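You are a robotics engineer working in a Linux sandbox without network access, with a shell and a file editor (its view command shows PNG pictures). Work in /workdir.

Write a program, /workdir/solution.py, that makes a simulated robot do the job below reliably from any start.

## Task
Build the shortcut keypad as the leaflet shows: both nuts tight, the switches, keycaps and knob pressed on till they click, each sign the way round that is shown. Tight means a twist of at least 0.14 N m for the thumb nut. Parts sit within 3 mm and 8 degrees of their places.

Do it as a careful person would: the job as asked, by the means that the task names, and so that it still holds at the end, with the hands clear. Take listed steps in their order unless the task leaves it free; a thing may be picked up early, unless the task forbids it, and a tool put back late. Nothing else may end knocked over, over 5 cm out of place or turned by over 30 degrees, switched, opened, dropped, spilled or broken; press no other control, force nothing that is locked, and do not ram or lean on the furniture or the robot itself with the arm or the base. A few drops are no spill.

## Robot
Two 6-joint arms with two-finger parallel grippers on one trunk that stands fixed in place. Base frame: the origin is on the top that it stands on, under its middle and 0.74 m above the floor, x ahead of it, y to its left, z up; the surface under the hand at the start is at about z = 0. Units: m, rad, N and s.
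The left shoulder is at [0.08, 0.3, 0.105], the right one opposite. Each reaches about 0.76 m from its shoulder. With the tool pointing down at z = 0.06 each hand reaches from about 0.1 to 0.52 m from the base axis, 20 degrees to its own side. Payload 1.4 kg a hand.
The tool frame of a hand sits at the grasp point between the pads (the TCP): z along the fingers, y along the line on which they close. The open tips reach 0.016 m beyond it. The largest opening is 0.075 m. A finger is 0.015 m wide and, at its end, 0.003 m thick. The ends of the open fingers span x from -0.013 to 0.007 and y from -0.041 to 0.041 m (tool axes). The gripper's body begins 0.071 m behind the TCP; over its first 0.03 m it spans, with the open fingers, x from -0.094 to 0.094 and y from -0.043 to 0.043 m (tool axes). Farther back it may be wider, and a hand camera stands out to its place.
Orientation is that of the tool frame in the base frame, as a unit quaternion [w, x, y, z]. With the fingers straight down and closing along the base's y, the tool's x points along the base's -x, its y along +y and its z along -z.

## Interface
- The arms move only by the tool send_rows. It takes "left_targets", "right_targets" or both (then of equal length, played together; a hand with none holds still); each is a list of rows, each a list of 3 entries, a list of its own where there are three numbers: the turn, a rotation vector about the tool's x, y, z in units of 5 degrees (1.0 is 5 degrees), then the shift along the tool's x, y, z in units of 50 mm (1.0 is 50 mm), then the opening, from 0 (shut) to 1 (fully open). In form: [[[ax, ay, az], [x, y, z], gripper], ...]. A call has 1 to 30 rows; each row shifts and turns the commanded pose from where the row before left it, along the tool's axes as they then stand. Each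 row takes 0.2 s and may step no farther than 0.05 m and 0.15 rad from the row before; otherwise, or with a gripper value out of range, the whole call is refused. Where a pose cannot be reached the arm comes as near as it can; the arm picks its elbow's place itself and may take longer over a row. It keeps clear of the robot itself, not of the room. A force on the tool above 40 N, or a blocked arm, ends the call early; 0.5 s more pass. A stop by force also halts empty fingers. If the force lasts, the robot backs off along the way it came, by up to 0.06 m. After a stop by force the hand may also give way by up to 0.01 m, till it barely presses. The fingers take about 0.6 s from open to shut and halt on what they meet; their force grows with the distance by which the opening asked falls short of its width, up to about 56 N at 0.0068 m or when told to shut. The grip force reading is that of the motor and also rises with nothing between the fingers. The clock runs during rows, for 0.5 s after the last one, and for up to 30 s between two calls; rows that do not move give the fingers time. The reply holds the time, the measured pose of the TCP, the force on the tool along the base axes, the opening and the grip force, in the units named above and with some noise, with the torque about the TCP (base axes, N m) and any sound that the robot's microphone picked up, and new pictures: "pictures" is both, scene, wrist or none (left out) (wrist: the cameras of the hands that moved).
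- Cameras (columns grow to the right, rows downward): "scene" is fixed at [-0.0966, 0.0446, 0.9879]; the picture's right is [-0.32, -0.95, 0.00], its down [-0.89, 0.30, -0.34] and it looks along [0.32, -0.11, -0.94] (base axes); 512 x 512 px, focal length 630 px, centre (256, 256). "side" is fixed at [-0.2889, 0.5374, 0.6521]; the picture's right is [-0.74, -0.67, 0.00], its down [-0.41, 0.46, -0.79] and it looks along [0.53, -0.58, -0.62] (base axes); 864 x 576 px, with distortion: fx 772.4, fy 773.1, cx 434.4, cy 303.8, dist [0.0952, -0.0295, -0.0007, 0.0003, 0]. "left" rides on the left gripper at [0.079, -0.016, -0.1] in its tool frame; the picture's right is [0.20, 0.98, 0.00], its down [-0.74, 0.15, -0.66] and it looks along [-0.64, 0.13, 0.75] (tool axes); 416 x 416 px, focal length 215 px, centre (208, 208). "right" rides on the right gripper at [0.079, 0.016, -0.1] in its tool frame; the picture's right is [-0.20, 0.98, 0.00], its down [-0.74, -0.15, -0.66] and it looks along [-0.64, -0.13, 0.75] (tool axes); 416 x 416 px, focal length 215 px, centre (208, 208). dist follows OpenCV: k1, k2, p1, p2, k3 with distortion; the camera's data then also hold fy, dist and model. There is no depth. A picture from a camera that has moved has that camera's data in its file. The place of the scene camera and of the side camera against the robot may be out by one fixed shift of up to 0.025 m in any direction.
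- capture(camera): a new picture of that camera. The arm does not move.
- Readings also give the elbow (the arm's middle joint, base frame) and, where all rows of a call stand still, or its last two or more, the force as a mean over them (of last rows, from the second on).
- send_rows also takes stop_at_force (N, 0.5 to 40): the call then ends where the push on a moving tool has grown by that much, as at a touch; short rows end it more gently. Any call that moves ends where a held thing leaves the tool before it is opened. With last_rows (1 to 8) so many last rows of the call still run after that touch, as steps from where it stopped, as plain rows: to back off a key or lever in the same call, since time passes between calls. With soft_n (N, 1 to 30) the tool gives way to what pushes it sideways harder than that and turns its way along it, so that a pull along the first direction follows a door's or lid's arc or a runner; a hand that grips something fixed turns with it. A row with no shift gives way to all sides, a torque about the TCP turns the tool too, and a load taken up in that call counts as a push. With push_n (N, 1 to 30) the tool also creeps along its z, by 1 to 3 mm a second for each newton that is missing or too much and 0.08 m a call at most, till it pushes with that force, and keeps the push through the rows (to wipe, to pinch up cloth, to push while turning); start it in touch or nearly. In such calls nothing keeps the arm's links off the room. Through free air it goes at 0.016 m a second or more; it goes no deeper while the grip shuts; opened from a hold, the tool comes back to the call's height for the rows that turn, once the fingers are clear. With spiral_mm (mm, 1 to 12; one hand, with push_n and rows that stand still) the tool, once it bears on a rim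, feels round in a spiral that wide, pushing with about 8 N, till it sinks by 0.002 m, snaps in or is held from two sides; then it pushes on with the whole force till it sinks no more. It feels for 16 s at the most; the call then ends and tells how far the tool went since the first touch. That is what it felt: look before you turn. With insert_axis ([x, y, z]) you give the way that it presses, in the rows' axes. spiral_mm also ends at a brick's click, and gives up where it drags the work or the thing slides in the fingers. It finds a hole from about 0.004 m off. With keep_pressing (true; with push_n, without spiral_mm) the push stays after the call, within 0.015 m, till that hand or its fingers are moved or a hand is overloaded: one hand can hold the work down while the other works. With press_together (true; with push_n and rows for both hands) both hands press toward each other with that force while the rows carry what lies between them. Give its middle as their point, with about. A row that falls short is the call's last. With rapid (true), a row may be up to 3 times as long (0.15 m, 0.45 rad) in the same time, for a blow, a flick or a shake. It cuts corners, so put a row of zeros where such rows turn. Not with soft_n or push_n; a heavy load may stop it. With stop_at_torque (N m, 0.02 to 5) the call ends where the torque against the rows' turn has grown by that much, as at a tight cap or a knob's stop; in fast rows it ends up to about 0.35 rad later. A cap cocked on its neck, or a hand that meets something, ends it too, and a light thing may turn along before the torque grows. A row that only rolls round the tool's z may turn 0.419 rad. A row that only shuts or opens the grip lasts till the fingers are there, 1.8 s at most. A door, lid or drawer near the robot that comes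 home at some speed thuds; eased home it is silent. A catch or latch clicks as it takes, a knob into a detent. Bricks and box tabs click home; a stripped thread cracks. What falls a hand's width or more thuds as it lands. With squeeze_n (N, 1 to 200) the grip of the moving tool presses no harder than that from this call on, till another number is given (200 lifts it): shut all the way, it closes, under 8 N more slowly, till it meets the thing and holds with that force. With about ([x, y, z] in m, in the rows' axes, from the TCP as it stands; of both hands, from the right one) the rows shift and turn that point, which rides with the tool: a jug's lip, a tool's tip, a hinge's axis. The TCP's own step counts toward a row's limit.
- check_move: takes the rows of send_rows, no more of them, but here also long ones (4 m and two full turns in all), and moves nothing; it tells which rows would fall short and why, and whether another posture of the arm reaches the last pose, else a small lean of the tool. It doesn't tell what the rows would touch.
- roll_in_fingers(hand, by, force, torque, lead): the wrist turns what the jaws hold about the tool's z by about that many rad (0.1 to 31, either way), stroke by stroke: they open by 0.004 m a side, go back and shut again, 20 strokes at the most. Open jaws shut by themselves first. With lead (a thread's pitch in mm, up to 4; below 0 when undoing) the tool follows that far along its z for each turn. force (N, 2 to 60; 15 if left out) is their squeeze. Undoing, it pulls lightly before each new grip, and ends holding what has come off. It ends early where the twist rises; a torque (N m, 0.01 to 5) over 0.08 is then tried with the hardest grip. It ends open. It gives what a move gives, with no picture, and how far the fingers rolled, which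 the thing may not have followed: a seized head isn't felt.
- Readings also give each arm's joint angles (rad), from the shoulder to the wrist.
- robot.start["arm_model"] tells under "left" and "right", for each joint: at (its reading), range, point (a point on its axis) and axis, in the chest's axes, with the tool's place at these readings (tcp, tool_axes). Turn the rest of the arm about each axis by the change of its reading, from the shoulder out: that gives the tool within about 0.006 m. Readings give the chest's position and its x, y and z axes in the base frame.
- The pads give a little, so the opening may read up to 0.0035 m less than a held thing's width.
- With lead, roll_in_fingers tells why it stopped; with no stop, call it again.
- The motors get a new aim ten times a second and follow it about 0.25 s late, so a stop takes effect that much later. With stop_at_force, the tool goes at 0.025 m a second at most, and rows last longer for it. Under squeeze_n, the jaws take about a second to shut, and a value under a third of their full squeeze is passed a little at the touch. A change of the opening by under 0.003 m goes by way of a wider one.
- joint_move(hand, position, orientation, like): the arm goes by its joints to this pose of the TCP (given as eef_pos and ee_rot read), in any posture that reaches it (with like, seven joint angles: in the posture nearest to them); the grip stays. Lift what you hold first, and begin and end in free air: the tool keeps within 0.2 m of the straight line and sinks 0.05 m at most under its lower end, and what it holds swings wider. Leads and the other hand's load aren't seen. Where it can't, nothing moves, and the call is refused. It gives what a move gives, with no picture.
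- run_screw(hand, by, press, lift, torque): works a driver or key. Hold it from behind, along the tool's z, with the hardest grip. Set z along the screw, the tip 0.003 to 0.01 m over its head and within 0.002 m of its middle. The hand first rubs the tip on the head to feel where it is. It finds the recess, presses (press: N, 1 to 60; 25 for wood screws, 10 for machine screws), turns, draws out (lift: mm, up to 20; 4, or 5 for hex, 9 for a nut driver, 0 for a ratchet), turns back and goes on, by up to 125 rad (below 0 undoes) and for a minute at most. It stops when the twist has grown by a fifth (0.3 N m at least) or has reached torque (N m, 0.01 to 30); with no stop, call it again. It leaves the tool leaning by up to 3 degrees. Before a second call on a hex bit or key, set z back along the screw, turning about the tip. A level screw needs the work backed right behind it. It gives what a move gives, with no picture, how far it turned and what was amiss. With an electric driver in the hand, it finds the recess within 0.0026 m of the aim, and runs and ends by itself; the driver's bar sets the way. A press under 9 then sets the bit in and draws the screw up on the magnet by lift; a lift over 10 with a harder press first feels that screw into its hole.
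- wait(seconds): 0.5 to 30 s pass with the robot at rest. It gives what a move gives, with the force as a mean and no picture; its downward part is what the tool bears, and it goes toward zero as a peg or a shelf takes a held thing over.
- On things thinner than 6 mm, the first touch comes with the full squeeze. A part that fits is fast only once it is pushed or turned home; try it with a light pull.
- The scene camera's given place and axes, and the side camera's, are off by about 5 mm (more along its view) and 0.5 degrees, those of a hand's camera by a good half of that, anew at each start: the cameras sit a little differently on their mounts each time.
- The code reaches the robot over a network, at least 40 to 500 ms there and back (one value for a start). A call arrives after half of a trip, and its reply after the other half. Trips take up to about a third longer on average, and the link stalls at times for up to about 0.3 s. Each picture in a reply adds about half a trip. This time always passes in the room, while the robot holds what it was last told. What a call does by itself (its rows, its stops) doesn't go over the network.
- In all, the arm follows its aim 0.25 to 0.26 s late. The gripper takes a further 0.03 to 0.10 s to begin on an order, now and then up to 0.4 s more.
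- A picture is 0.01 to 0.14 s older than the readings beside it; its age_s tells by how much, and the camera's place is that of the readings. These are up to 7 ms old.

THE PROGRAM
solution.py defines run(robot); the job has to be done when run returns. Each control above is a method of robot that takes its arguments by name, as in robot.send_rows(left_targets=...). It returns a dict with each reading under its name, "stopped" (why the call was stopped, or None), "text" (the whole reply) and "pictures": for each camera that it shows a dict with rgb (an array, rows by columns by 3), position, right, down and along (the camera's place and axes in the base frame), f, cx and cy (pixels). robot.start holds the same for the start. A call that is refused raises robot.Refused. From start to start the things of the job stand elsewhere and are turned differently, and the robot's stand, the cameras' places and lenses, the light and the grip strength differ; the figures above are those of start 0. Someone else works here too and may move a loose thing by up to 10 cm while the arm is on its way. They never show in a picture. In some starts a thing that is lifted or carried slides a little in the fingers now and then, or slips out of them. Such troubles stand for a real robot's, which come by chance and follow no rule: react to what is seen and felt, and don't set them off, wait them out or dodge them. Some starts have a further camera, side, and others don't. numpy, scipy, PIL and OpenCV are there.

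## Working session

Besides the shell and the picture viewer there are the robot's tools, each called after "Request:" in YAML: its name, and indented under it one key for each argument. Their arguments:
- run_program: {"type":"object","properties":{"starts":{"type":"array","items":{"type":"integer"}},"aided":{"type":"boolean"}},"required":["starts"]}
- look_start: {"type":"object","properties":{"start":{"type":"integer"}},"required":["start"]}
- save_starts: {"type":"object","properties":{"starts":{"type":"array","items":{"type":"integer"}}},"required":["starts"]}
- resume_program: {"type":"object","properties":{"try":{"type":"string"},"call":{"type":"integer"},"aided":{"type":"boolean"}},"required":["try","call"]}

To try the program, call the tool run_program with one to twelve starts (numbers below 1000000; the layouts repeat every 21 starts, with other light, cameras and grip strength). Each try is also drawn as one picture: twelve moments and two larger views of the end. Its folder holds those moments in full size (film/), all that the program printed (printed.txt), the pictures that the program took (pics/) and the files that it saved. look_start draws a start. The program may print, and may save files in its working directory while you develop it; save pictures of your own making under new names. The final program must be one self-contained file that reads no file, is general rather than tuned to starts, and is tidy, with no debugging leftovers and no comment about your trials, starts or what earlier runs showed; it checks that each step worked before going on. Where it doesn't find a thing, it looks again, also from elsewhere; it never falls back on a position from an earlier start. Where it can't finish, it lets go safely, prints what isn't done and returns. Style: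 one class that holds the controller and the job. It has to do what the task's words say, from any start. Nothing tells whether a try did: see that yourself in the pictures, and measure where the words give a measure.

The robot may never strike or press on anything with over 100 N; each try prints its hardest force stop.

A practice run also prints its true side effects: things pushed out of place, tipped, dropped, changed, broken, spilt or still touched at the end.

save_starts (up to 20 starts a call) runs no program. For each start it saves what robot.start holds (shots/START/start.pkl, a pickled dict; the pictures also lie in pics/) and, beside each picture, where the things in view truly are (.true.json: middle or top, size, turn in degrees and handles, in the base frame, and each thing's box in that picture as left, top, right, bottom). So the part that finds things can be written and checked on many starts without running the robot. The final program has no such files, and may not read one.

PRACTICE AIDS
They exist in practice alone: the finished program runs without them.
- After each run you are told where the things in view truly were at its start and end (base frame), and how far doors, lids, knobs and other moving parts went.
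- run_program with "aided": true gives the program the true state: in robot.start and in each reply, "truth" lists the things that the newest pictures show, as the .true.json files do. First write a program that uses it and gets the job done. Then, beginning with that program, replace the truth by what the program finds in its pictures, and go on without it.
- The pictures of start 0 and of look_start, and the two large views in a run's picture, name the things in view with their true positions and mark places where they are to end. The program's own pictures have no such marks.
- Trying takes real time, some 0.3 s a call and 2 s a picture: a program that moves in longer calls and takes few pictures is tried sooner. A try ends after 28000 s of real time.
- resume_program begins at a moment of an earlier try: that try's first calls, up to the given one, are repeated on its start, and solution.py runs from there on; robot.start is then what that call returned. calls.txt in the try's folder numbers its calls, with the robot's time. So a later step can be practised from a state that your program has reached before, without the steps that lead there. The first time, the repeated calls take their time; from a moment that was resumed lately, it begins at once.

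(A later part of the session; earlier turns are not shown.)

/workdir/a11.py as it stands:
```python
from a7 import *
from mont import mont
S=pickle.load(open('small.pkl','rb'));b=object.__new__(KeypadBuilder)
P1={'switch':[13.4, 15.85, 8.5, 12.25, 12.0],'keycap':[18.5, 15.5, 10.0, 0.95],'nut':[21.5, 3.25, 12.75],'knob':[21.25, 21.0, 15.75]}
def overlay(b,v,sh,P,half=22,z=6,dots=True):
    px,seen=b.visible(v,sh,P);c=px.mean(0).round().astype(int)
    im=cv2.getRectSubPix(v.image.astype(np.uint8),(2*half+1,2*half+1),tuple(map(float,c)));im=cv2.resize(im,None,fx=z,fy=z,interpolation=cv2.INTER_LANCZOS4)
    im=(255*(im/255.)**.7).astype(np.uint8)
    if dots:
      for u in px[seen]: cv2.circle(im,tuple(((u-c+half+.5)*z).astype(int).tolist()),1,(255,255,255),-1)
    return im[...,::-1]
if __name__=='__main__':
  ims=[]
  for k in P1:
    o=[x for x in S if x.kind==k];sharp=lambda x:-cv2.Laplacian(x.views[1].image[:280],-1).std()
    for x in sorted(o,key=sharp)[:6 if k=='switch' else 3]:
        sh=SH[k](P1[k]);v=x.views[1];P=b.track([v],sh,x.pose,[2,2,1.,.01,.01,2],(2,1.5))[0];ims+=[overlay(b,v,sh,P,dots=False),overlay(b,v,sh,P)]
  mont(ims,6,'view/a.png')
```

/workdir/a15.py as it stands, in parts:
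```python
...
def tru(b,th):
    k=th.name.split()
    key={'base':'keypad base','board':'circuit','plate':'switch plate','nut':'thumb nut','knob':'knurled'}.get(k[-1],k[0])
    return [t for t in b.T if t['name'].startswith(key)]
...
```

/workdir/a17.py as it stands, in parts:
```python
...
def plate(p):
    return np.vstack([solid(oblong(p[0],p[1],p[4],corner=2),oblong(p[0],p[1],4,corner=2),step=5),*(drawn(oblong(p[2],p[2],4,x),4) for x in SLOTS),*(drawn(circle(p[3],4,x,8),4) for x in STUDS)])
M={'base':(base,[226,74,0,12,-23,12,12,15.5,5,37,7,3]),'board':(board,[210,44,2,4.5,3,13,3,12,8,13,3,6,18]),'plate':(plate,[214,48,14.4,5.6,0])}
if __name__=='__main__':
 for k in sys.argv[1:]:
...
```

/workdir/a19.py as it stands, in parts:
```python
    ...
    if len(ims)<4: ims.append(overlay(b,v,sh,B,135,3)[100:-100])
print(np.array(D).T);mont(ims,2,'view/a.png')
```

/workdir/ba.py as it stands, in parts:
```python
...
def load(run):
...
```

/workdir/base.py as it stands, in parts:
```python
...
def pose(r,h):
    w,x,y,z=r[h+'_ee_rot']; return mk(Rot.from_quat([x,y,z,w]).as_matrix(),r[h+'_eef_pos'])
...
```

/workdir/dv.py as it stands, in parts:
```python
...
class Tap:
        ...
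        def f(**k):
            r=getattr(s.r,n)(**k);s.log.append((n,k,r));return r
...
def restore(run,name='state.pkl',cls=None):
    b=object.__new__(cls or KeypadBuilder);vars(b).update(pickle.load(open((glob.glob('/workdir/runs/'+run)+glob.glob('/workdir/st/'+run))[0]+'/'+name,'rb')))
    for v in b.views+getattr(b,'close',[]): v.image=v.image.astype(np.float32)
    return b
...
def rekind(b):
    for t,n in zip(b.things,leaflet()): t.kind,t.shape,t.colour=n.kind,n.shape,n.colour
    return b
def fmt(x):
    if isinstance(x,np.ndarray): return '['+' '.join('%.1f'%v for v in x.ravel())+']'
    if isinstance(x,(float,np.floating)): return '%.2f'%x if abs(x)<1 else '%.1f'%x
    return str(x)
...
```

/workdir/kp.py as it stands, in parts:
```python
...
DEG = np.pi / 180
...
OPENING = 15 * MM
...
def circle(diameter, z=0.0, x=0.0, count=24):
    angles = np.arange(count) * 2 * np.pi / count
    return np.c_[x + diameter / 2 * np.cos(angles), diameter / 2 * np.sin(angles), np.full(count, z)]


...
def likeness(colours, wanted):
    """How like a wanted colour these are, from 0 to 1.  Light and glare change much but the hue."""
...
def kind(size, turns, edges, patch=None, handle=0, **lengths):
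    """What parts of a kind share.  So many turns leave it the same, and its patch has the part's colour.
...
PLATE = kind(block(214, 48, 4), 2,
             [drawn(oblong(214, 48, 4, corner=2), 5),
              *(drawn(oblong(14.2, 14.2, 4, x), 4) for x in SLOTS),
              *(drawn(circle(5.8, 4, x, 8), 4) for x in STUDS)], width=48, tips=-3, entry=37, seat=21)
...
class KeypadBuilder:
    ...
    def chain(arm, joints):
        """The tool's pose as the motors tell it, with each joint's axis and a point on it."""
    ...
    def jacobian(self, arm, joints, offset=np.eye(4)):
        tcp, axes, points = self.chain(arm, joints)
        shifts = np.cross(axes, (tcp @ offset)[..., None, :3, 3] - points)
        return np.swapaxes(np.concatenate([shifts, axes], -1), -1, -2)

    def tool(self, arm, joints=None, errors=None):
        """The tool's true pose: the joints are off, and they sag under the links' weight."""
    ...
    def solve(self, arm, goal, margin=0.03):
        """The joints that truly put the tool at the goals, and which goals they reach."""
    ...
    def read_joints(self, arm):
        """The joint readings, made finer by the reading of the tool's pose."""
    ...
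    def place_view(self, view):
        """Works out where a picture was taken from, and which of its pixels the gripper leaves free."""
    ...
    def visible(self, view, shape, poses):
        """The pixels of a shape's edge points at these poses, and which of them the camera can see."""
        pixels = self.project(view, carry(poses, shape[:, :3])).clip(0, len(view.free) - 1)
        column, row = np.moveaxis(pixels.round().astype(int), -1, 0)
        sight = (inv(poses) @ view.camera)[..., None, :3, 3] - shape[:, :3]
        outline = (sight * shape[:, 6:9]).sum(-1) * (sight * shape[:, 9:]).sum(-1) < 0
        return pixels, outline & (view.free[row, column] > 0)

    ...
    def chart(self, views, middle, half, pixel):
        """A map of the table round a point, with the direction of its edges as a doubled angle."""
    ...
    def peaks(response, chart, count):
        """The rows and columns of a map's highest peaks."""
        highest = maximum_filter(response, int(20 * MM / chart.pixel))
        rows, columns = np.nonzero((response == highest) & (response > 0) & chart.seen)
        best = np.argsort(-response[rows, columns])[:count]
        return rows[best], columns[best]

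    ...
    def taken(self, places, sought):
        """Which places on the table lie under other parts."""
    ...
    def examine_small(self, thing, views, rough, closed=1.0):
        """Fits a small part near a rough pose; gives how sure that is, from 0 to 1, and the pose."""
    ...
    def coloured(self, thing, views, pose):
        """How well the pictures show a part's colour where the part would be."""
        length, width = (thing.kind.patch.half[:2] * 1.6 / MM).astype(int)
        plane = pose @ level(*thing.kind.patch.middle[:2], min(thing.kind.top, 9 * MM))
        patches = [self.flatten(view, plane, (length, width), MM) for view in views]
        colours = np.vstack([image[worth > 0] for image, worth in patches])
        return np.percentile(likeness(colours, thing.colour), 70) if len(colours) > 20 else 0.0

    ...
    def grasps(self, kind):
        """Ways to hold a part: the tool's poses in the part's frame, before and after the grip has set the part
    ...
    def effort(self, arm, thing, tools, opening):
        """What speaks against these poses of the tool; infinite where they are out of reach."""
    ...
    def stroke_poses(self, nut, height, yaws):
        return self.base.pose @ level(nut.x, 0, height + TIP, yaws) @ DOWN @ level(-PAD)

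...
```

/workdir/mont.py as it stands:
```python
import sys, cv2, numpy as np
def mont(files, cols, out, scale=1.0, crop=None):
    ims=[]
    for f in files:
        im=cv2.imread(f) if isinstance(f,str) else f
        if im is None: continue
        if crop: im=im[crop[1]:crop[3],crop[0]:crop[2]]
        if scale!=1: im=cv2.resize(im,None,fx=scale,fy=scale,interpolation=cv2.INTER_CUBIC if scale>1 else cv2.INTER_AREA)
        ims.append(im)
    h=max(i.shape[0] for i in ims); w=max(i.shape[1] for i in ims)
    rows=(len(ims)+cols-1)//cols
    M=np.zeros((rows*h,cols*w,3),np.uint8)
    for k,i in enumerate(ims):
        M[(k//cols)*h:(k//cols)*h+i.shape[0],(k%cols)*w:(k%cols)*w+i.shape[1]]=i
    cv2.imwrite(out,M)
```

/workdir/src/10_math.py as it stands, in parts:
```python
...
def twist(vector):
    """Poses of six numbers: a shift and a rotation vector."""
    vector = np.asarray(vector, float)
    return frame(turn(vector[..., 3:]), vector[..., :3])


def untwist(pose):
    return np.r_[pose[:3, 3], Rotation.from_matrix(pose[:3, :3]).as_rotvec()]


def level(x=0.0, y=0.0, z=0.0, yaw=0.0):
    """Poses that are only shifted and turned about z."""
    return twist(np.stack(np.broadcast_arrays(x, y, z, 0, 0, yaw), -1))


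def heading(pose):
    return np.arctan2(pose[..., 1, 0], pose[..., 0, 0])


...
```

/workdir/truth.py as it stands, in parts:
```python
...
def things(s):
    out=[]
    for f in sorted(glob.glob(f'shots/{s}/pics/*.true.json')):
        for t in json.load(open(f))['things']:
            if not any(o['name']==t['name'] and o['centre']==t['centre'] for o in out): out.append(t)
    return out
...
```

Request:
run_program:
  starts: [63,64,66,74]
  aided: true

```text
start 63: the program ran to its end; ended at 343 s after 379 calls; force stops 0; side effects: none; picture: runs/038_start63/film.png
truly, at the start (base frame, m): keypad base middle [0.202, -0.019, 0.019], turned -92.0 degrees; circuit board middle [0.297, -0.05, 0.019], turned -90.0 degrees; switch plate middle [0.371, -0.051, 0.012], turned -85.0 degrees; thumb nut middle [0.233, 0.14, 0.007], turned -83.0 degrees; thumb nut middle [0.014, 0.071, 0.007], turned 162.0 degrees; red key switch middle [0.007, 0.189, 0.008], turned -52.0 degrees; blue key switch middle [0.358, 0.239, 0.008], turned 14.0 degrees; yellow key switch middle [0.068, 0.091, 0.008], turned -13.0 degrees; green key switch middle [0.037, 0.137, 0.008], turned -5.0 degrees; brown key switch middle [0.084, 0.023, 0.008], turned -74.0 degrees; teal keycap middle [0.093, -0.043, 0.006], turned 22.0 degrees; orange keycap middle [0.052, -0.096, 0.006], turned -179.0 degrees; purple keycap middle [0.203, -0.235, 0.006], turned 2.0 degrees; pink keycap middle [0.155, -0.318, 0.006], turned 169.0 degrees; cream keycap middle [0.202, -0.295, 0.006], turned 50.0 degrees; knurled knob middle [0.401, -0.263, 0.009], turned 60.0 degrees
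truly, at the end (base frame, m): keypad base middle [0.194, -0.017, 0.019], turned -88.0 degrees; circuit board middle [0.201, -0.017, 0.027], turned -88.0 degrees; switch plate middle [0.246, -0.021, 0.011], turned -88.0 degrees; thumb nut middle [0.226, 0.142, 0.007], turned -161.0 degrees; thumb nut middle [0.025, 0.075, 0.007], turned 160.0 degrees; red key switch middle [0.007, 0.189, 0.008], turned -52.0 degrees; blue key switch middle [0.358, 0.239, 0.008], turned 14.0 degrees; yellow key switch middle [0.068, 0.091, 0.008], turned -13.0 degrees; green key switch middle [0.037, 0.137, 0.008], turned -5.0 degrees; brown key switch middle [0.084, 0.023, 0.008], turned -74.0 degrees; teal keycap middle [0.093, -0.043, 0.006], turned 22.0 degrees; orange keycap middle [0.052, -0.096, 0.006], turned -179.0 degrees; purple keycap middle [0.203, -0.235, 0.006], turned 2.0 degrees; pink keycap middle [0.155, -0.318, 0.006], turned 169.0 degrees; cream keycap middle [0.202, -0.295, 0.006], turned 50.0 degrees; knurled knob middle [0.401, -0.263, 0.009], turned 60.0 degrees
EXC Stuck('no hand can reach the second nut')
cpu 88

start 64: the program ran to its end; ended at 293 s after 171 calls; force stops 0; side effects: none; picture: runs/038_start64/film.png
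truly, at the start (base frame, m): keypad base middle [0.118, -0.071, 0.019], turned 93.0 degrees; circuit board middle [0.346, -0.059, 0.019], turned -87.0 degrees; switch plate middle [0.435, -0.059, 0.012], turned -91.0 degrees; thumb nut middle [0.439, 0.083, 0.007], turned -23.0 degrees; thumb nut middle [0.153, 0.262, 0.007], turned 134.0 degrees; red key switch middle [0.228, 0.185, 0.008], turned -138.0 degrees; blue key switch middle [0.187, -0.191, 0.008], turned -149.0 degrees; yellow key switch middle [0.242, -0.004, 0.008], turned 76.0 degrees; green key switch middle [0.333, 0.195, 0.008], turned -159.0 degrees; brown key switch middle [0.384, 0.224, 0.008], turned 126.0 degrees; teal keycap middle [0.031, -0.102, 0.006], turned 130.0 degrees; orange keycap middle [0.441, -0.281, 0.006], turned 76.0 degrees; purple keycap middle [0.195, -0.046, 0.006], turned 128.0 degrees; pink keycap middle [0.242, -0.353, 0.006], turned 48.0 degrees; cream keycap middle [0.286, -0.296, 0.006], turned -52.0 degrees; knurled knob middle [0.227, -0.131, 0.009], turned 48.0 degrees
truly, at the end (base frame, m): keypad base middle [0.118, -0.071, 0.019], turned 93.0 degrees; circuit board middle [0.11, -0.072, 0.027], turned 93.0 degrees; switch plate middle [0.111, -0.071, 0.023], turned -87.0 degrees; thumb nut middle [0.439, 0.083, 0.007], turned -23.0 degrees; thumb nut middle [0.116, -0.166, 0.036], turned -138.0 degrees; red key switch middle [0.228, 0.185, 0.008], turned -138.0 degrees; blue key switch middle [0.187, -0.191, 0.008], turned -149.0 degrees; yellow key switch middle [0.242, -0.004, 0.008], turned 76.0 degrees; green key switch middle [0.333, 0.195, 0.008], turned -159.0 degrees; brown key switch middle [0.384, 0.224, 0.008], turned 126.0 degrees; teal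 keycap middle [0.031, -0.102, 0.006], turned 130.0 degrees; orange keycap middle [0.441, -0.281, 0.006], turned 76.0 degrees; purple keycap middle [0.195, -0.046, 0.006], turned 128.0 degrees; pink keycap middle [0.242, -0.353, 0.006], turned 48.0 degrees; cream keycap middle [0.286, -0.296, 0.006], turned -52.0 degrees; knurled knob middle [0.227, -0.131, 0.009], turned 48.0 degrees
EXC Stuck('no hand can turn the first nut')
cpu 82

start 66: the program ran to its end; ended at 330 s after 150 calls; force stops 0; side effects: none; picture: runs/038_start66/film.png
truly, at the start (base frame, m): keypad base middle [0.215, -0.013, 0.019], turned -87.0 degrees; circuit board middle [0.343, 0.266, 0.009], turned 151.0 degrees; switch plate middle [0.399, -0.056, 0.012], turned -88.0 degrees; thumb nut middle [0.297, 0.13, 0.007], turned -127.0 degrees; thumb nut middle [0.247, 0.15, 0.007], turned -113.0 degrees; red key switch middle [0.347, 0.103, 0.008], turned 162.0 degrees; blue key switch middle [0.14, -0.02, 0.008], turned 60.0 degrees; yellow key switch middle [-0.004, 0.209, 0.008], turned -40.0 degrees; green key switch middle [0.285, 0.035, 0.008], turned -79.0 degrees; brown key switch middle [0.158, 0.153, 0.008], turned 165.0 degrees; teal keycap middle [0.36, -0.271, 0.006], turned -172.0 degrees; orange keycap middle [0.285, 0.07, 0.006], turned 109.0 degrees; purple keycap middle [0.121, -0.098, 0.006], turned 162.0 degrees; pink keycap middle [0.04, -0.077, 0.006], turned 85.0 degrees; cream keycap middle [0.248, -0.26, 0.006], turned -138.0 degrees; knurled knob middle [0.15, -0.26, 0.009], turned 16.0 degrees
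truly, at the end (base frame, m): keypad base middle [0.215, -0.013, 0.019], turned -87.0 degrees; circuit board middle [0.343, 0.266, 0.009], turned 151.0 degrees; switch plate middle [0.399, -0.056, 0.012], turned -88.0 degrees; thumb nut middle [0.297, 0.13, 0.007], turned -127.0 degrees; thumb nut middle [0.247, 0.15, 0.007], turned -113.0 degrees; red key switch middle [0.347, 0.103, 0.008], turned 162.0 degrees; blue key switch middle [0.14, -0.02, 0.008], turned 60.0 degrees; yellow key switch middle [-0.004, 0.209, 0.008], turned -40.0 degrees; green key switch middle [0.285, 0.035, 0.008], turned -79.0 degrees; brown key switch middle [0.158, 0.153, 0.008], turned 165.0 degrees; teal keycap middle [0.36, -0.271, 0.006], turned -172.0 degrees; orange keycap middle [0.285, 0.07, 0.006], turned 109.0 degrees; purple keycap middle [0.121, -0.098, 0.006], turned 162.0 degrees; pink keycap middle [0.04, -0.077, 0.006], turned 85.0 degrees; cream keycap middle [0.248, -0.26, 0.006], turned -138.0 degrees; knurled knob middle [0.15, -0.26, 0.009], turned 16.0 degrees
EXC Stuck('the board could not be fitted')
cpu 121

start 74: the program ran to its end; ended at 209 s after 112 calls; force stops 0; side effects: none; picture: runs/038_start74/film.png
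truly, at the start (base frame, m): keypad base middle [0.232, -0.081, 0.019], turned -77.0 degrees; circuit board middle [0.352, -0.102, 0.019], turned -95.0 degrees; switch plate middle [0.455, -0.108, 0.01], turned -85.0 degrees; thumb nut middle [0.045, 0.073, 0.007], turned 32.0 degrees; thumb nut middle [0.341, 0.089, 0.007], turned -116.0 degrees; red key switch middle [0.234, -0.259, 0.008], turned -53.0 degrees; blue key switch middle [0.417, 0.141, 0.008], turned -136.0 degrees; yellow key switch middle [0.312, 0.141, 0.008], turned -30.0 degrees; green key switch middle [0.104, 0.176, 0.008], turned -142.0 degrees; brown key switch middle [0.16, 0.108, 0.008], turned 77.0 degrees; teal keycap middle [0.137, -0.035, 0.006], turned 95.0 degrees; orange keycap middle [0.26, -0.38, 0.006], turned 161.0 degrees; purple keycap middle [0.139, -0.246, 0.006], turned -72.0 degrees; pink keycap middle [0.289, -0.229, 0.006], turned 1.0 degrees; cream keycap middle [0.397, -0.317, 0.006], turned -53.0 degrees; knurled knob middle [0.116, -0.15, 0.009], turned -84.0 degrees
truly, at the end (base frame, m): keypad base middle [0.232, -0.081, 0.019], turned -77.0 degrees; circuit board middle [0.239, -0.08, 0.027], turned -77.0 degrees; switch plate middle [0.455, -0.108, 0.01], turned -85.0 degrees; thumb nut middle [0.045, 0.073, 0.007], turned 32.0 degrees; thumb nut middle [0.341, 0.089, 0.007], turned -116.0 degrees; red key switch middle [0.234, -0.259, 0.008], turned -53.0 degrees; blue key switch middle [0.417, 0.141, 0.008], turned -136.0 degrees; yellow key switch middle [0.312, 0.141, 0.008], turned -30.0 degrees; green key switch middle [0.104, 0.176, 0.008], turned -142.0 degrees; brown key switch middle [0.16, 0.108, 0.008], turned 77.0 degrees; teal keycap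 middle [0.137, -0.035, 0.006], turned 95.0 degrees; orange keycap middle [0.26, -0.38, 0.006], turned 161.0 degrees; purple keycap middle [0.139, -0.246, 0.006], turned -72.0 degrees; pink keycap middle [0.289, -0.229, 0.006], turned 1.0 degrees; cream keycap middle [0.397, -0.317, 0.006], turned -53.0 degrees; knurled knob middle [0.116, -0.15, 0.009], turned -84.0 degrees
EXC Stuck('no hand can reach the plate')
cpu 74
```

```bash
cd /workdir; head -45 runs/038_start63/log.txt | cut -c1-150; echo; grep -v '^ ' runs/038_start64/log.txt | cut -c1-150; echo; grep -v '^ ' runs/038_start66/log.txt | cut -c1-150; echo; grep -v '^ ' runs/038_start74/log.txt| cut -c1-150; tail -3 runs/038_start74/calls.txt | cut -c1-200
```

```text
30 71s checkpoint board
32 71s plan board right True 0.29 0.00 2 [209.4 -9.7]
34 105s confirm board 0.47 [-0.8 -1.3 -1.1]
45 114s before 0.51 [0.6 -0.8 0.6 -0.5 -0.0 0.0] #0
46 116s gap 11.3
48 119s load 0.48 [-0.6 -0.4 1.0 -0.7 -0.8 -0.7] #1
48 119s keypad 0.38 [2.0 -1.2 -2.4 0.6 0.8 0.1] #2
49 120s load 0.49 [0.1 0.1 0.1 -0.1 0.0 0.2] #3
49 120s keypad 0.38 [0.7 0.5 -1.6 1.2 -1.4 -0.1] #4
52 124s sunk (0, 0) [0.0 0.6 -5.4 -0.8 -1.1 -0.2] 0.71 []
53 124s pressed [0.0 0.7 0.4 -0.8 -1.3 -0.3] 5.6 []
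54 125s pressed [0.0 0.7 0.5 -0.8 -1.3 -0.3] 4.8 []
55 126s eased [0.1 0.2 0.9 -0.9 -1.2 -0.3] 0.18 []
56 128s checkpoint plate
60 128s plan plate right True 2.4 0.00 4 [207.9 -12.1]
62 133s confirm plate 0.63 [0.2 -1.2 -0.6]
69 139s before 0.69 [-0.7 0.7 0.4 0.1 -0.0 -0.0] #5
70 141s gap 47.7
72 144s load 0.54 [-0.1 -0.5 0.7 -2.0 -0.2 0.7] #6
72 144s keypad 0.35 [0.1 0.6 2.3 0.0 0.4 -0.1] #7
73 145s load 0.60 [-0.3 0.1 -0.3 1.0 0.1 -0.0] #8
73 145s keypad 0.35 [0.4 0.1 0.5 -0.2 0.1 0.0] #9
85 156s sunk (0, 0) [-0.5 0.8 -0.8 -4.7 2.2 -0.1] 2.3 []
97 166s sunk (0, 0) [1.2 1.6 -3.3 3.2 0.2 -0.3] 1.6 []
98 167s pressed [2.2 1.3 9.2 3.3 0.2 -0.4] 13.1 []
99 168s pressed [2.3 1.3 9.3 3.3 0.2 -0.4] 11.8 []
100 169s eased [1.4 1.6 9.8 3.3 0.3 -0.4] 0.16 []
101 170s checkpoint first nut
119 170s plan first nut right True 0.44 0.00 18 [209.7 82.2]
121 179s confirm first nut 0.19 [-0.7 2.0 -0.1]
135 202s plan first nut left True 0.28 0.00 2 [209.7 82.2]
137 206s confirm first nut 0.34 [-2.1 1.0 -0.1]
139 208s table -1.5 9.7
145 213s before 0.37 [-0.2 1.1 -0.0 0.0 -0.0 -0.2] #10
146 215s gap 20.7
148 218s load 0.33 [-0.1 -0.1 -0.1 0.2 -0.9 0.0] #11
148 218s keypad 0.34 [-3.7 -6.8 -5.6 -1.8 -1.2 1.6] #12
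155 225s keypad 0.46 [0.2 -2.0 -0.7 -3.0 -0.6 0.9] #13
166 234s keypad 0.47 [0.3 -1.2 -0.3 -2.9 -0.9 -0.6] #14
175 242s keypad 0.44 [0.1 0.0 0.5 -0.3 -1.1 -0.6] #15
176 243s sunk (0, 0) [2.5 -3.7 5.6 6.1 -3.2 0.1] 7.3 []
188 253s keypad 0.48 [-0.6 -2.0 0.6 -1.8 0.4 0.9] #16
199 263s keypad 0.53 [-0.8 -2.2 -1.2 -2.2 1.2 0.6] #17
210 272s keypad 0.27 [-0.8 0.3 -1.3 -1.4 0.4 -0.5] #18
211 273s sunk (0, 0) [4.7 3.6 -8.8 1.3 -8.1 -1.2] -2.2 []

30 80s checkpoint board
32 80s plan board right True 0.78 0.00 2 [121.8 -71.9]
34 115s confirm board 0.47 [-0.4 0.4 0.6]
42 124s before 0.46 [0.0 -0.5 -0.1 0.0 -0.1 0.1] #0
43 126s gap 11.3
45 134s load 0.49 [-0.2 0.1 -0.6 -0.8 0.3 -0.1] #1
45 134s keypad 0.32 [-1.8 -1.4 -0.2 -0.4 -0.5 0.1] #2
46 135s load 0.48 [-0.0 0.0 -0.1 0.0 0.0 0.0] #3
46 135s keypad 0.32 [0.6 0.2 -1.8 0.1 -0.3 -0.1] #4
58 149s sunk (0, 0) [-0.1 -0.1 -6.3 0.2 1.3 0.4] 0.66 []
59 150s pressed [0.4 -0.6 0.5 0.1 1.5 0.3] 5.8 []
60 151s pressed [0.4 -0.5 0.5 0.1 1.5 0.3] 4.8 []
61 152s eased [-0.1 -0.7 0.9 0.1 1.6 0.3] 0.12 []
62 154s checkpoint plate
64 154s plan plate right True 2.5 0.00 2 [122.9 -73.4]
66 159s confirm plate 0.68 [0.7 -0.1 -0.0]
80 175s before 0.70 [-0.4 0.2 0.2 -0.1 -0.0 -0.0] #5
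81 177s gap 47.5
83 181s load 0.53 [-0.0 0.1 0.3 -0.8 0.6 0.1] #6
83 181s keypad 0.37 [0.7 0.2 1.5 0.2 0.8 0.3] #7
84 183s load 0.60 [-0.0 -0.0 0.0 -0.8 -0.1 0.0] #8
84 183s keypad 0.38 [-0.4 -0.1 -0.7 0.6 0.6 0.2] #9
90 190s sunk (0, 0) [-1.1 0.0 -7.9 1.0 3.1 0.0] -0.36 []
91 191s pressed [0.3 -0.4 -0.5 1.1 3.1 -0.0] 5.2 []
92 192s pressed [0.2 -0.5 -0.4 1.1 3.2 0.0] 3.9 []
93 194s eased [-0.2 -0.4 0.1 1.1 3.3 -0.0] 0.44 []
94 195s checkpoint first nut
108 195s plan first nut left False 6.2 0.00 14 [340.0 80.0]
115 214s confirm first nut 0.46 [1.5 1.4 0.0]
121 221s table 1.6 9.1
128 229s before 0.41 [-2.4 0.5 -0.1 -0.0 0.0 -0.3] #10
129 231s gap 20.3
136 239s plan first nut left True 0.50 0.00 2 [125.0 -167.4]
138 245s confirm first nut 0.46 [-0.7 -3.1 -0.5]
144 252s table -4.1 6.9
151 260s before 0.38 [-0.2 1.7 -0.1 0.0 0.0 -0.1] #11
152 262s gap 20.7
155 273s load 0.34 [0.1 -0.3 -0.1 0.6 -0.3 0.0] #12
155 273s keypad 0.55 [-5.0 -0.4 -2.7 1.0 0.5 1.9] #13
158 277s keypad 0.58 [1.0 -0.5 0.4 -0.4 -1.4 -0.8] #14
165 285s keypad 0.59 [0.2 0.3 -0.5 0.2 -0.3 -0.3] #15
166 286s keypad 0.56 [0.1 -0.0 -0.1 -0.0 -0.2 -0.1] #16
167 288s sunk (0, 0) [-0.8 -0.9 -3.1 -0.1 1.0 0.9] 0.56 []
168 289s pressed [-0.7 -0.3 -0.0 0.2 0.7 0.9] 9.4 []
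169 290s pressed [-0.6 -0.1 -0.1 0.2 0.6 0.8] 4.4 []
170 292s eased [-0.5 -0.6 0.6 0.0 0.7 0.8] -0.68 []
Traceback (most recent call last):
kp.Stuck: no hand can turn the first nut

30 69s checkpoint board
32 69s plan board left True 0.28 0.00 2 [219.0 -12.6]
34 101s confirm board 0.35 [-0.9 -0.6 0.3]
47 122s plan board left True 0.28 0.00 2 [219.0 -12.6]
49 130s confirm board 0.39 [-0.7 0.1 -1.1]
62 150s plan board left True 0.28 0.00 2 [219.0 -12.6]
64 160s confirm board 0.38 [-0.7 0.3 -1.7]
77 181s plan board left True 0.28 0.00 2 [219.0 -12.6]
79 190s confirm board 0.36 [-0.6 0.1 -1.3]
92 211s plan board left True 0.28 0.00 2 [219.0 -12.6]
94 219s confirm board 0.38 [-0.9 -0.4 -0.7]
107 240s plan board left True 0.28 0.00 2 [219.0 -12.6]
109 249s confirm board 0.38 [-0.4 -0.4 -0.9]
122 270s plan board left True 0.28 0.00 2 [219.0 -12.6]
124 279s confirm board 0.37 [-0.5 0.2 -1.4]
137 299s plan board left True 0.28 0.00 2 [219.0 -12.6]
139 310s confirm board 0.37 [-0.7 0.1 -1.1]
Traceback (most recent call last):
kp.Stuck: the board could not be fitted

30 82s checkpoint board
32 82s plan board right True 0.19 0.00 2 [243.0 -76.0]
34 117s confirm board 0.51 [-0.6 -1.2 -0.5]
45 129s before 0.49 [0.1 -0.7 0.5 -0.9 0.5 0.2] #0
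46 132s gap 11.0
48 135s load 0.49 [0.2 0.1 0.5 -0.3 -0.8 0.1] #1
48 135s keypad 0.38 [1.8 -1.2 -2.5 -0.2 0.7 0.4] #2
49 137s load 0.50 [0.1 -0.2 -0.2 0.4 0.9 -0.4] #3
49 137s keypad 0.36 [0.4 0.2 -0.9 0.8 -1.0 -0.0] #4
61 150s sunk (0, 0) [-0.7 1.2 1.5 -0.1 -0.0 0.2] 4.3 []
67 157s sunk (0, 0) [-0.4 0.8 1.7 -0.7 0.1 -0.3] 4.2 []
74 165s sunk (1.2, 0) [1.0 0.9 1.7 -1.2 0.2 -0.4] 4.4 []
84 177s sunk (-1.2, 0) [-1.3 0.0 -0.4 -1.4 -0.2 -0.1] 3.1 []
96 190s sunk (0, 1.2) [-1.0 1.9 1.6 -2.5 1.1 -0.3] 5.3 []
108 204s sunk (0, -1.2) [0.1 -0.8 -3.4 -0.7 -0.2 -0.3] 1.9 []
109 205s pressed [0.1 -0.1 0.9 -0.9 -0.3 -0.3] 6.7 []
110 206s pressed [0.2 -0.1 1.0 -0.9 -0.4 -0.4] 5.2 []
111 208s eased [0.4 -1.1 1.3 -1.1 -0.4 -0.4] 0.25 []
112 209s checkpoint plate
Traceback (most recent call last):
kp.Stuck: no hand can reach the plate
110 206.4 s send_rows
111 207.6 s send_rows
112 209.2 s send_rows
```

```bash
cd /workdir; cat > vf.py <<'E'
# vf.py run idxs cols zoom [half] : overlays of logged fits
from dv import *
from mont import mont
b=object.__new__(KeypadBuilder)
def ov(f,z=2,half=None,dots=True):
    name,call,v,sh,P=f[:5];px,seen=b.visible(v,sh,P);im=v.image
    if half: c=px.mean(0).round();o=c-half;im=cv2.getRectSubPix(im,(2*half+1,2*half+1),tuple(map(float,c)))
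    else: o=np.zeros(2);im=im[:300]
    im=cv2.resize(im,None,fx=z,fy=z,interpolation=cv2.INTER_LANCZOS4);im=(255*(im/255.)**.8).astype(np.uint8)
    if dots:
      for u in px[seen]: cv2.circle(im,tuple(((u-o+.5)*z).astype(int).tolist()),1,(255,0,255),-1)
    cv2.putText(im,'%s %d'%(name,call),(3,14),0,.5,(255,255,0),1);return im[...,::-1]
def fits(run): return pickle.load(open(glob.glob('runs/'+run)[0]+'/fits.pkl','rb'))
if __name__=='__main__':
    ims=[]
    for item in sys.argv[1].split('+'):
        run,idx=item.split(':');F=fits(run);ims+=[ov(F[i],float(sys.argv[3]),int(sys.argv[4]) if len(sys.argv)>4 else None) for i in map(int,idx.split(','))]
    mont(ims,int(sys.argv[2]),'view/a.png')
E
python3 vf.py 038_start63:3,4,8,9+038_start74:3,4 2 1.7
```

```text
(no output)
```

View /workdir/view/a.png

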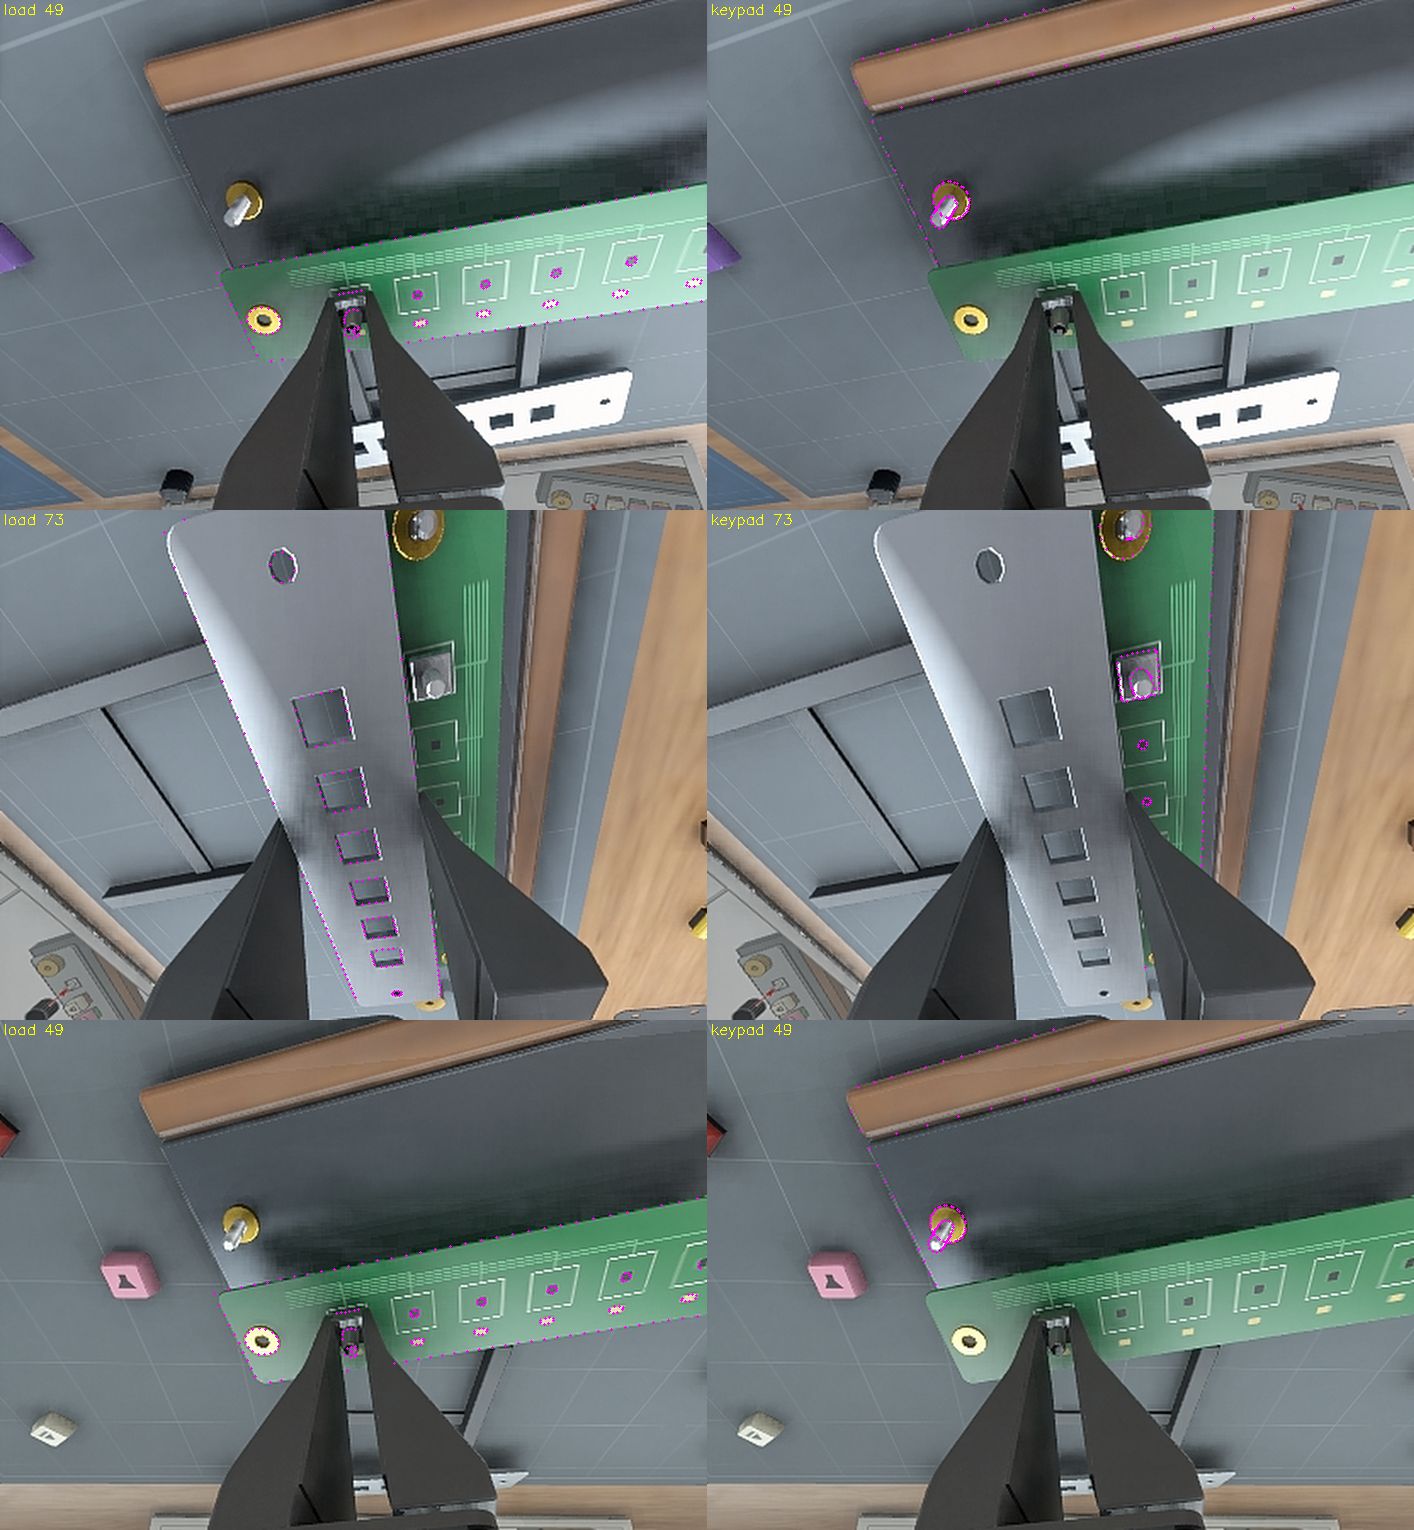

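```bash
cd /workdir; cat > rp.py <<'E'
# replay the arm bookkeeping of a run: rp.py run cp lo hi
from dv import *
def load(run,cp):
    b=object.__new__(KeypadBuilder);vars(b).update(pickle.load(open(glob.glob('runs/'+run)[0]+'/cp_%s.pkl'%cp,'rb')));return rekind(b)
if __name__=='__main__':
  b=load(sys.argv[1],sys.argv[2]);L=pickle.load(open(glob.glob('runs/'+sys.argv[1])[0]+'/log.pkl','rb'));prev=None
  for i in range(int(sys.argv[3]),int(sys.argv[4])):
    n,k,r=L[i]
    if n!='send_rows': continue
    a=b.arms['right_targets' in k];b.reply=r;q=b.read_joints(a);rows=k[a.name+'_targets']
    if prev is not None:
        P=b.chain(a,prev)[0];Q=P
        for w,t,g in rows: Q=Q@twist(np.r_[np.array(t)*.05,np.array(w)*5*DEG])
        d=untwist(inv(P)@Q);d=np.r_[P[:3,:3]@d[:3],P[:3,:3]@d[3:]]
        print(i,len(rows),'daim',fmt(np.linalg.solve(b.jacobian(a,prev),d)*1e3),'dq',fmt((q-prev)*1e3),'F',r[a.name+'_wrist_force'])
    prev=q
E
python3 rp.py 038_start74 board 49 68; python3 rp.py 038_start63 board 73 86
cat > t20.py <<'E'
from rp import *
b=load('038_start74','plate');b.allowed=lambda a,p:len(p)
bf,af,aw=b.grasps(PLATE)
for a in b.arms:
    q,ok=b.solve(a,b.plate.pose@bf,.05);print(a.name,ok.sum(),np.sort(b.effort(a,b.plate,b.plate.pose@bf,OPENING))[:4],q[aw.argmin()],a.limits.T)
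L=pickle.load(open('runs/038_start64/log.pkl','rb'));print([l[2]['text'][:300] for l in L[-2:]])
b=load('038_start64','first_nut');nut=b.things[3]
for a in b.arms:
    print(a.name,b.effort(a,nut,b.stroke_poses(nut,.028,-np.arange(72)*5*DEG),OPENING)[::2])
E
python3 t20.py
```

```text
50 1 daim [38.8 -108.6 145.0 -31.5 14.1 38.1] dq [42.0 -103.6 138.3 -34.9 12.4 26.2] F [0.9, 0.7, -0.6]
51 1 daim [1.2 9.1 7.1 1.3 -1.8 -6.7] dq [1.0 0.3 6.0 1.1 -1.0 -0.3] F [0.3, 0.0, 0.4]
52 1 daim [0.0 3.0 2.1 1.1 -1.3 -2.2] dq [-0.4 0.4 2.2 -1.3 -0.3 -0.3] F [0.1, 0.8, 2.4]
53 1 daim [0.0 1.2 1.6 -0.6 -0.6 -0.8] dq [0.0 0.0 0.0 0.0 0.0 0.0] F [0.2, 1.2, 1.9]
54 1 daim [0.0 0.4 1.6 -0.2 -0.2 -0.3] dq [0.2 -0.8 1.0 -1.3 -0.2 0.1] F [1.7, 1.0, 2.7]
55 1 daim [0.0 -0.5 1.7 -0.9 -0.2 -0.0] dq [0.0 0.0 0.0 0.0 0.0 0.0] F [1.3, 0.7, 2.7]
56 1 daim [0.0 -0.1 1.7 -0.3 -0.1 -0.0] dq [0.4 0.0 -0.1 1.9 0.7 0.0] F [0.2, -0.6, 1.9]
57 1 daim [-0.0 -0.0 1.2 1.2 0.5 0.0] dq [0.2 -0.7 0.6 -1.2 0.3 0.2] F [1.5, 0.1, 3.3]
58 1 daim [-0.0 -0.5 1.2 -0.5 0.4 0.1] dq [0.2 -0.3 0.4 -0.8 -0.1 0.1] F [1.1, 1.3, 2.9]
59 1 daim [0.0 -0.4 2.1 -0.7 0.0 10.3] dq [-0.1 0.2 0.3 -0.1 -0.5 1.9] F [2.3, 0.4, 4.5]
60 1 daim [-0.0 0.0 1.5 -0.3 -0.4 -5.8] dq [0.2 -0.5 0.6 -0.5 0.4 -1.8] F [2.0, -0.4, 2.4]
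61 3 daim [-1.3 35.2 -9.8 -0.3 0.2 -3.0] dq [-2.8 7.0 -6.7 5.6 -0.4 1.6] F [0.0, 0.0, 9.1]
62 1 daim [-6.2 -47.6 -6.2 19.7 -0.8 4.8] dq [1.2 -2.8 1.3 5.6 -0.8 3.1] F [1.3, 0.3, 0.0]
63 1 daim [-5.3 10.3 -4.4 -6.4 -0.3 -1.0] dq [-3.1 0.6 0.3 -2.9 -0.4 0.5] F [0.6, 0.6, 1.1]
64 1 daim [-1.2 3.5 4.8 -4.0 -0.4 0.0] dq [0.0 0.0 0.0 0.0 0.0 0.0] F [0.1, 0.8, 0.2]
65 1 daim [-1.2 1.1 1.4 -1.2 -0.1 0.0] dq [0.0 -0.0 0.2 0.5 0.7 2.0] F [-0.1, 0.8, 0.8]
66 1 daim [-1.2 0.3 0.6 -0.0 0.4 1.4] dq [-1.4 0.6 -0.2 -0.2 -1.1 -0.6] F [-0.1, 0.9, 0.1]
67 3 daim [2.8 36.3 0.6 -0.1 -0.6 0.0] dq [-2.8 6.8 -6.1 6.1 -4.4 0.3] F [0.7, 0.6, 7.2]
74 1 daim [69.1 -53.9 71.3 2.0 -26.5 66.0] dq [48.9 -54.0 63.0 -26.1 28.4 92.7] F [4.8, 0.9, -1.1]
75 1 daim [44.2 7.8 26.6 1.0 -0.8 -9.2] dq [37.3 -0.5 13.9 -1.0 40.3 5.3] F [4.7, -2.0, -0.6]
76 1 daim [28.1 1.9 6.8 -0.5 -0.7 15.3] dq [28.7 -1.8 9.8 -0.9 12.8 22.8] F [5.7, 0.2, 0.0]
77 1 daim [6.1 -0.5 -4.4 -0.8 -1.0 -12.0] dq [8.4 0.6 -0.1 1.6 -1.2 -2.5] F [6.8, -2.4, -0.2]
78 1 daim [-0.0 0.2 -9.1 0.9 -1.1 5.6] dq [1.7 -0.4 -0.1 -0.3 -0.4 0.7] F [5.5, 0.1, -0.3]
79 1 daim [-13.0 -0.4 -1.2 0.0 -0.6 2.2] dq [-0.4 0.3 -0.2 0.4 -0.1 -0.3] F [5.3, -0.5, -0.9]
80 1 daim [-1.2 0.1 -1.5 0.3 -0.2 0.5] dq [-0.1 0.3 -0.1 0.5 0.0 1.0] F [3.9, -0.9, -0.7]
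81 1 daim [-1.2 0.2 -1.7 0.5 -0.0 0.8] dq [0.3 0.7 -0.9 0.9 -0.1 0.2] F [3.0, -1.4, -1.0]
82 1 daim [-1.3 0.6 -1.7 0.8 -0.1 0.4] dq [-0.4 -0.5 0.1 -0.0 -0.4 -0.1] F [4.3, -1.2, -0.1]
83 1 daim [-1.2 -0.2 -1.8 0.2 -0.3 0.0] dq [-0.1 0.5 -0.7 0.6 -0.1 0.1] F [4.2, -1.5, -0.3]
84 1 daim [-1.2 0.3 -1.7 0.5 -0.1 0.1] dq [-0.1 0.2 -0.6 0.2 -0.1 -1.2] F [3.7, -0.9, -0.9]
85 3 daim [3.2 25.0 10.8 0.2 -0.1 -0.8] dq [0.5 3.2 -2.0 1.9 0.3 1.4] F [4.3, -1.9, 1.4]
left 0 [inf inf inf inf] [0.7 1.1 0.6 1.5 1.4 2.3] [[-2.6 -1.5  0.  -1.5  0.  -2.1]
 [ 3.   2.1  3.1  1.5  3.1  2.1]]
right 7 [0.2 0.4 0.7 0.7] [ 0.4  1.1  0.7  1.8  1.5 -1.2] [[-2.6 -1.5  0.  -1.5  0.  -2.1]
 [ 3.   2.1  3.1  1.5  3.1  2.1]]
['clock: 291.5\nleft_eef_pos: [0.1392, -0.1431, 0.0535]\nleft_ee_rot: [-0.035, 0.994, -0.101, 0.014]\nleft_wrist_force: [-0.4, 0.4, 0.2]\nleft_ft_torque: [0.07, -0.02, 0.05]\nleft_finger_gap: 0.0207\nleft_finger_force: 22.1\nleft_joint angles: [1.503, 0.747, 0.0, 1.087, 1.372, 1.611, -1.84]\nleft_elbow: [0.07', 'clock: 293.1\nleft_eef_pos: [0.1394, -0.1431, 0.0535]\nleft_ee_rot: [-0.035, 0.994, -0.101, 0.013]\nleft_wrist_force: [-1.0, 0.7, -0.8]\nleft_ft_torque: [0.03, 0.02, 0.01]\nleft_finger_gap: 0.0306\nleft_finger_force: 0.1\nleft_joint angles: [1.503, 0.749, 0.0, 1.087, 1.372, 1.609, -1.84]\nleft_elbow: [0.075']
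left [inf inf inf inf inf inf 2.2 2.2 2.3 2.4 2.6 inf inf inf inf inf inf inf inf inf inf inf inf inf 2.7 2.5 2.4 2.3 2.2 2.4 inf inf inf inf inf inf]
right [3.1 3.1 3.1 3.1 3.1 3.1 3.1 3.1 3.  3.  3.  3.  3.  3.  3.  3.  inf inf inf inf inf inf inf inf inf inf 3.4 3.1 3.1 3.1 3.1 3.1 3.1 3.1 3.1 3.1]
```

```bash
cd /workdir; cat > a23.py <<'E'
from a15 import *
out=[]
for s in map(int,sys.argv[2:]):
    b=restore('x_%d'%s);b.things=pickle.load(open('st/x_%d/things.pkl'%s,'rb'));rekind(b);rng=np.random.default_rng(s)
    for v in b.close[1::2]:
        b.place_view(v)
        ths=[t for t in b.things if any(x['name']==v.of for x in tru(b,t))]
        th=min(ths,key=lambda t:norm(t.pose[:2,3]-v.tool[:2,3]));ex=b.examine_long if th.kind.long else b.examine_small
        T=min([t for t in v.truth if t['name']==v.of] or [None],key=lambda t:0 if t is None else norm(t['centre'][:2]-v.tool[:2,3]))
        if T is None or norm(T['centre'][:2]-th.pose[:2,3])>.025 or norm(T['centre'][:2]-v.tool[:2,3])>.03: continue
        f,p=ex(th,[v],th.pose);c=b.coloured(th,[v],p);per=360/(th.kind.turns or 360);e=(heading(p)/DEG-T['yaw']+per/2)%per-per/2
        d=v.tool[:2,0]*.035 if not th.kind.long else th.pose[:2,1]*.05
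        f2,p2=ex(th,[v],level(*d)@th.pose)
        out.append((s,th.name,f,c,e,f2,b.coloured(th,[v],p2)))
pickle.dump(out,open(sys.argv[1],'wb'))
E
(python3 a23.py o1.pkl 63 64 65 66 67 68 69 & python3 a23.py o2.pkl 70 71 72 73 74 75; wait); cat > a24.py <<'E'
import pickle,numpy as np
np.set_printoptions(suppress=True,linewidth=200,precision=2)
O=pickle.load(open('o1.pkl','rb'))+pickle.load(open('o2.pkl','rb'))
for n in dict.fromkeys(o[1] for o in O):
    A=np.array([o[2:] for o in O if o[1]==n]);print('%-14s'%n,len(A),'true',np.sort(A[:,0])[[0,1,len(A)//2]],'col',np.sort(A[:,1])[[0,1]],'false',np.sort(A[:,3])[::-1][:3],'yawbad',[(o[0],round(o[4])) for o in O if o[1]==n and abs(o[4])>6])
E
python3 a24.py
```

```text
base           15 true [0.34 0.35 0.44] col [0.91 0.92] false [0.05 0.04 0.03] yawbad []
first nut      9 true [0.21 0.22 0.31] col [0.52 0.57] false [0.11 0.11 0.03] yawbad []
green switch   9 true [0.37 0.37 0.39] col [0.96 0.96] false [0.07 0.05 0.05] yawbad []
board          13 true [0.44 0.46 0.51] col [0.86 0.89] false [0.1  0.09 0.08] yawbad []
plate          8 true [0.49 0.5  0.69] col [0.69 0.79] false [0.22 0.14 0.13] yawbad []
knob           10 true [0.33 0.39 0.45] col [0.85 0.91] false [0.11 0.08 0.08] yawbad []
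second nut     6 true [0.   0.19 0.31] col [0.51 0.58] false [0.09 0.09 0.03] yawbad []
red switch     10 true [0.33 0.39 0.46] col [0.78 0.89] false [0.07 0.06 0.03] yawbad []
yellow switch  9 true [0.4  0.42 0.46] col [0.88 0.9 ] false [0.08 0.07 0.03] yawbad []
blue switch    14 true [0.34 0.4  0.44] col [0.81 0.95] false [0.1  0.08 0.08] yawbad []
orange keycap  7 true [0.4  0.49 0.51] col [0.76 0.91] false [0.15 0.13 0.02] yawbad []
purple keycap  8 true [0.36 0.43 0.45] col [0.87 0.88] false [0.04 0.04 0.04] yawbad []
pink keycap    7 true [0.46 0.48 0.55] col [0.92 0.96] false [0.02 0.02 0.01] yawbad []
cream keycap   8 true [0.41 0.52 0.59] col [0.84 0.89] false [0.08 0.07 0.06] yawbad []
brown switch   11 true [0.36 0.37 0.38] col [0.81 0.91] false [0.21 0.17 0.13] yawbad [(70, -7)]
teal keycap    8 true [0.45 0.47 0.52] col [0.94 0.96] false [0.06 0.06 0.05] yawbad []
```

```bash
cd /workdir; cat > a25.py <<'E'
from a15 import *
from mont import mont
from a11 import overlay
C=[(135,112,36),(160,135,45),(180,150,55),(200,170,65)];ims=[]
for s in range(63,76):
    b=restore('x_%d'%s);b.things=pickle.load(open('st/x_%d/things.pkl'%s,'rb'));rekind(b);th=b.things[3];o=''
    ch=b.chart(b.views,[.24,b.things[2].pose[1,3]],[.28,.39],1.5*MM);N=[t for t in b.T if 'thumb' in t['name']]
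    for t in b.things[3:]: t.pose=None
    for c in C:
        th.colour=np.array(c);r=ch.spots*likeness(ch.plain,th.colour)*~b.taken(ch.places,th);pk=b.peaks(r,ch,8)
        ok=np.array([min(norm(p-t['centre'][:2]) for t in N)<.025 for p in ch.places[pk]]);v=r[pk];cs=[]
        for w in b.close[1::2]:
            if w.of=='thumb nut':
                b.place_view(w);T=[t for t in w.truth if t['name']==w.of and norm(t['centre'][:2]-w.tool[:2,3])<.03]
                if T:
                    f,p=b.examine_small(th,[w],level(*ch.places[pk][np.argmin(norm(ch.places[pk]-T[0]['centre'][:2],axis=1))]));cs.append(round(float(b.coloured(th,[w],p)),2))
                    if c==C[0]: ims.append(overlay(b,w,th.shape,p,z=4))
        o+='  %.0f/%.0f %s'%(100*(v[ok][1] if ok.sum()>1 else 0),100*v[~ok][0],cs)
    print(s,o)
mont(ims,6,'view/a.png')
E
python3 a25.py 2>&1 | grep -v Warn
```

```text
63   41/16 [0.6]  33/27 [0.39]  27/30 [0.29]  21/36 [0.21]
64   32/17 [1.0]  32/27 [1.0]  32/31 [1.0]  32/38 [0.98]
65   38/14 [0.67, 0.57]  37/27 [0.45, 0.36]  36/31 [0.34, 0.27]  32/40 [0.25, 0.2]
66   51/24 [0.52, 0.51]  48/28 [0.33, 0.32]  43/30 [0.25, 0.24]  36/31 [0.18, 0.18]
67   50/23 [0.98, 0.58]  50/38 [0.87, 0.37]  50/41 [0.76, 0.28]  50/46 [0.61, 0.21]
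68   42/18 [0.97, 0.76]  42/25 [0.86, 0.71]  42/26 [0.74, 0.56]  41/33 [0.59, 0.42]
69   28/17 []  27/23 []  24/28 []  20/28 []
70   38/42 []  38/44 []  38/44 []  38/44 []
71   35/21 [0.94]  35/30 [0.77]  35/31 [0.65]  34/34 [0.5]
72   44/15 [0.78, 0.95]  43/14 [0.55, 0.79]  42/16 [0.43, 0.66]  37/24 [0.32, 0.51]
73   29/23 [0.7]  28/34 [0.47]  28/39 [0.36]  25/46 [0.26]
74   40/30 [0.69]  40/40 [0.47]  39/40 [0.35]  38/42 [0.26]
75   42/26 []  42/39 []  42/41 []  42/45 []
```

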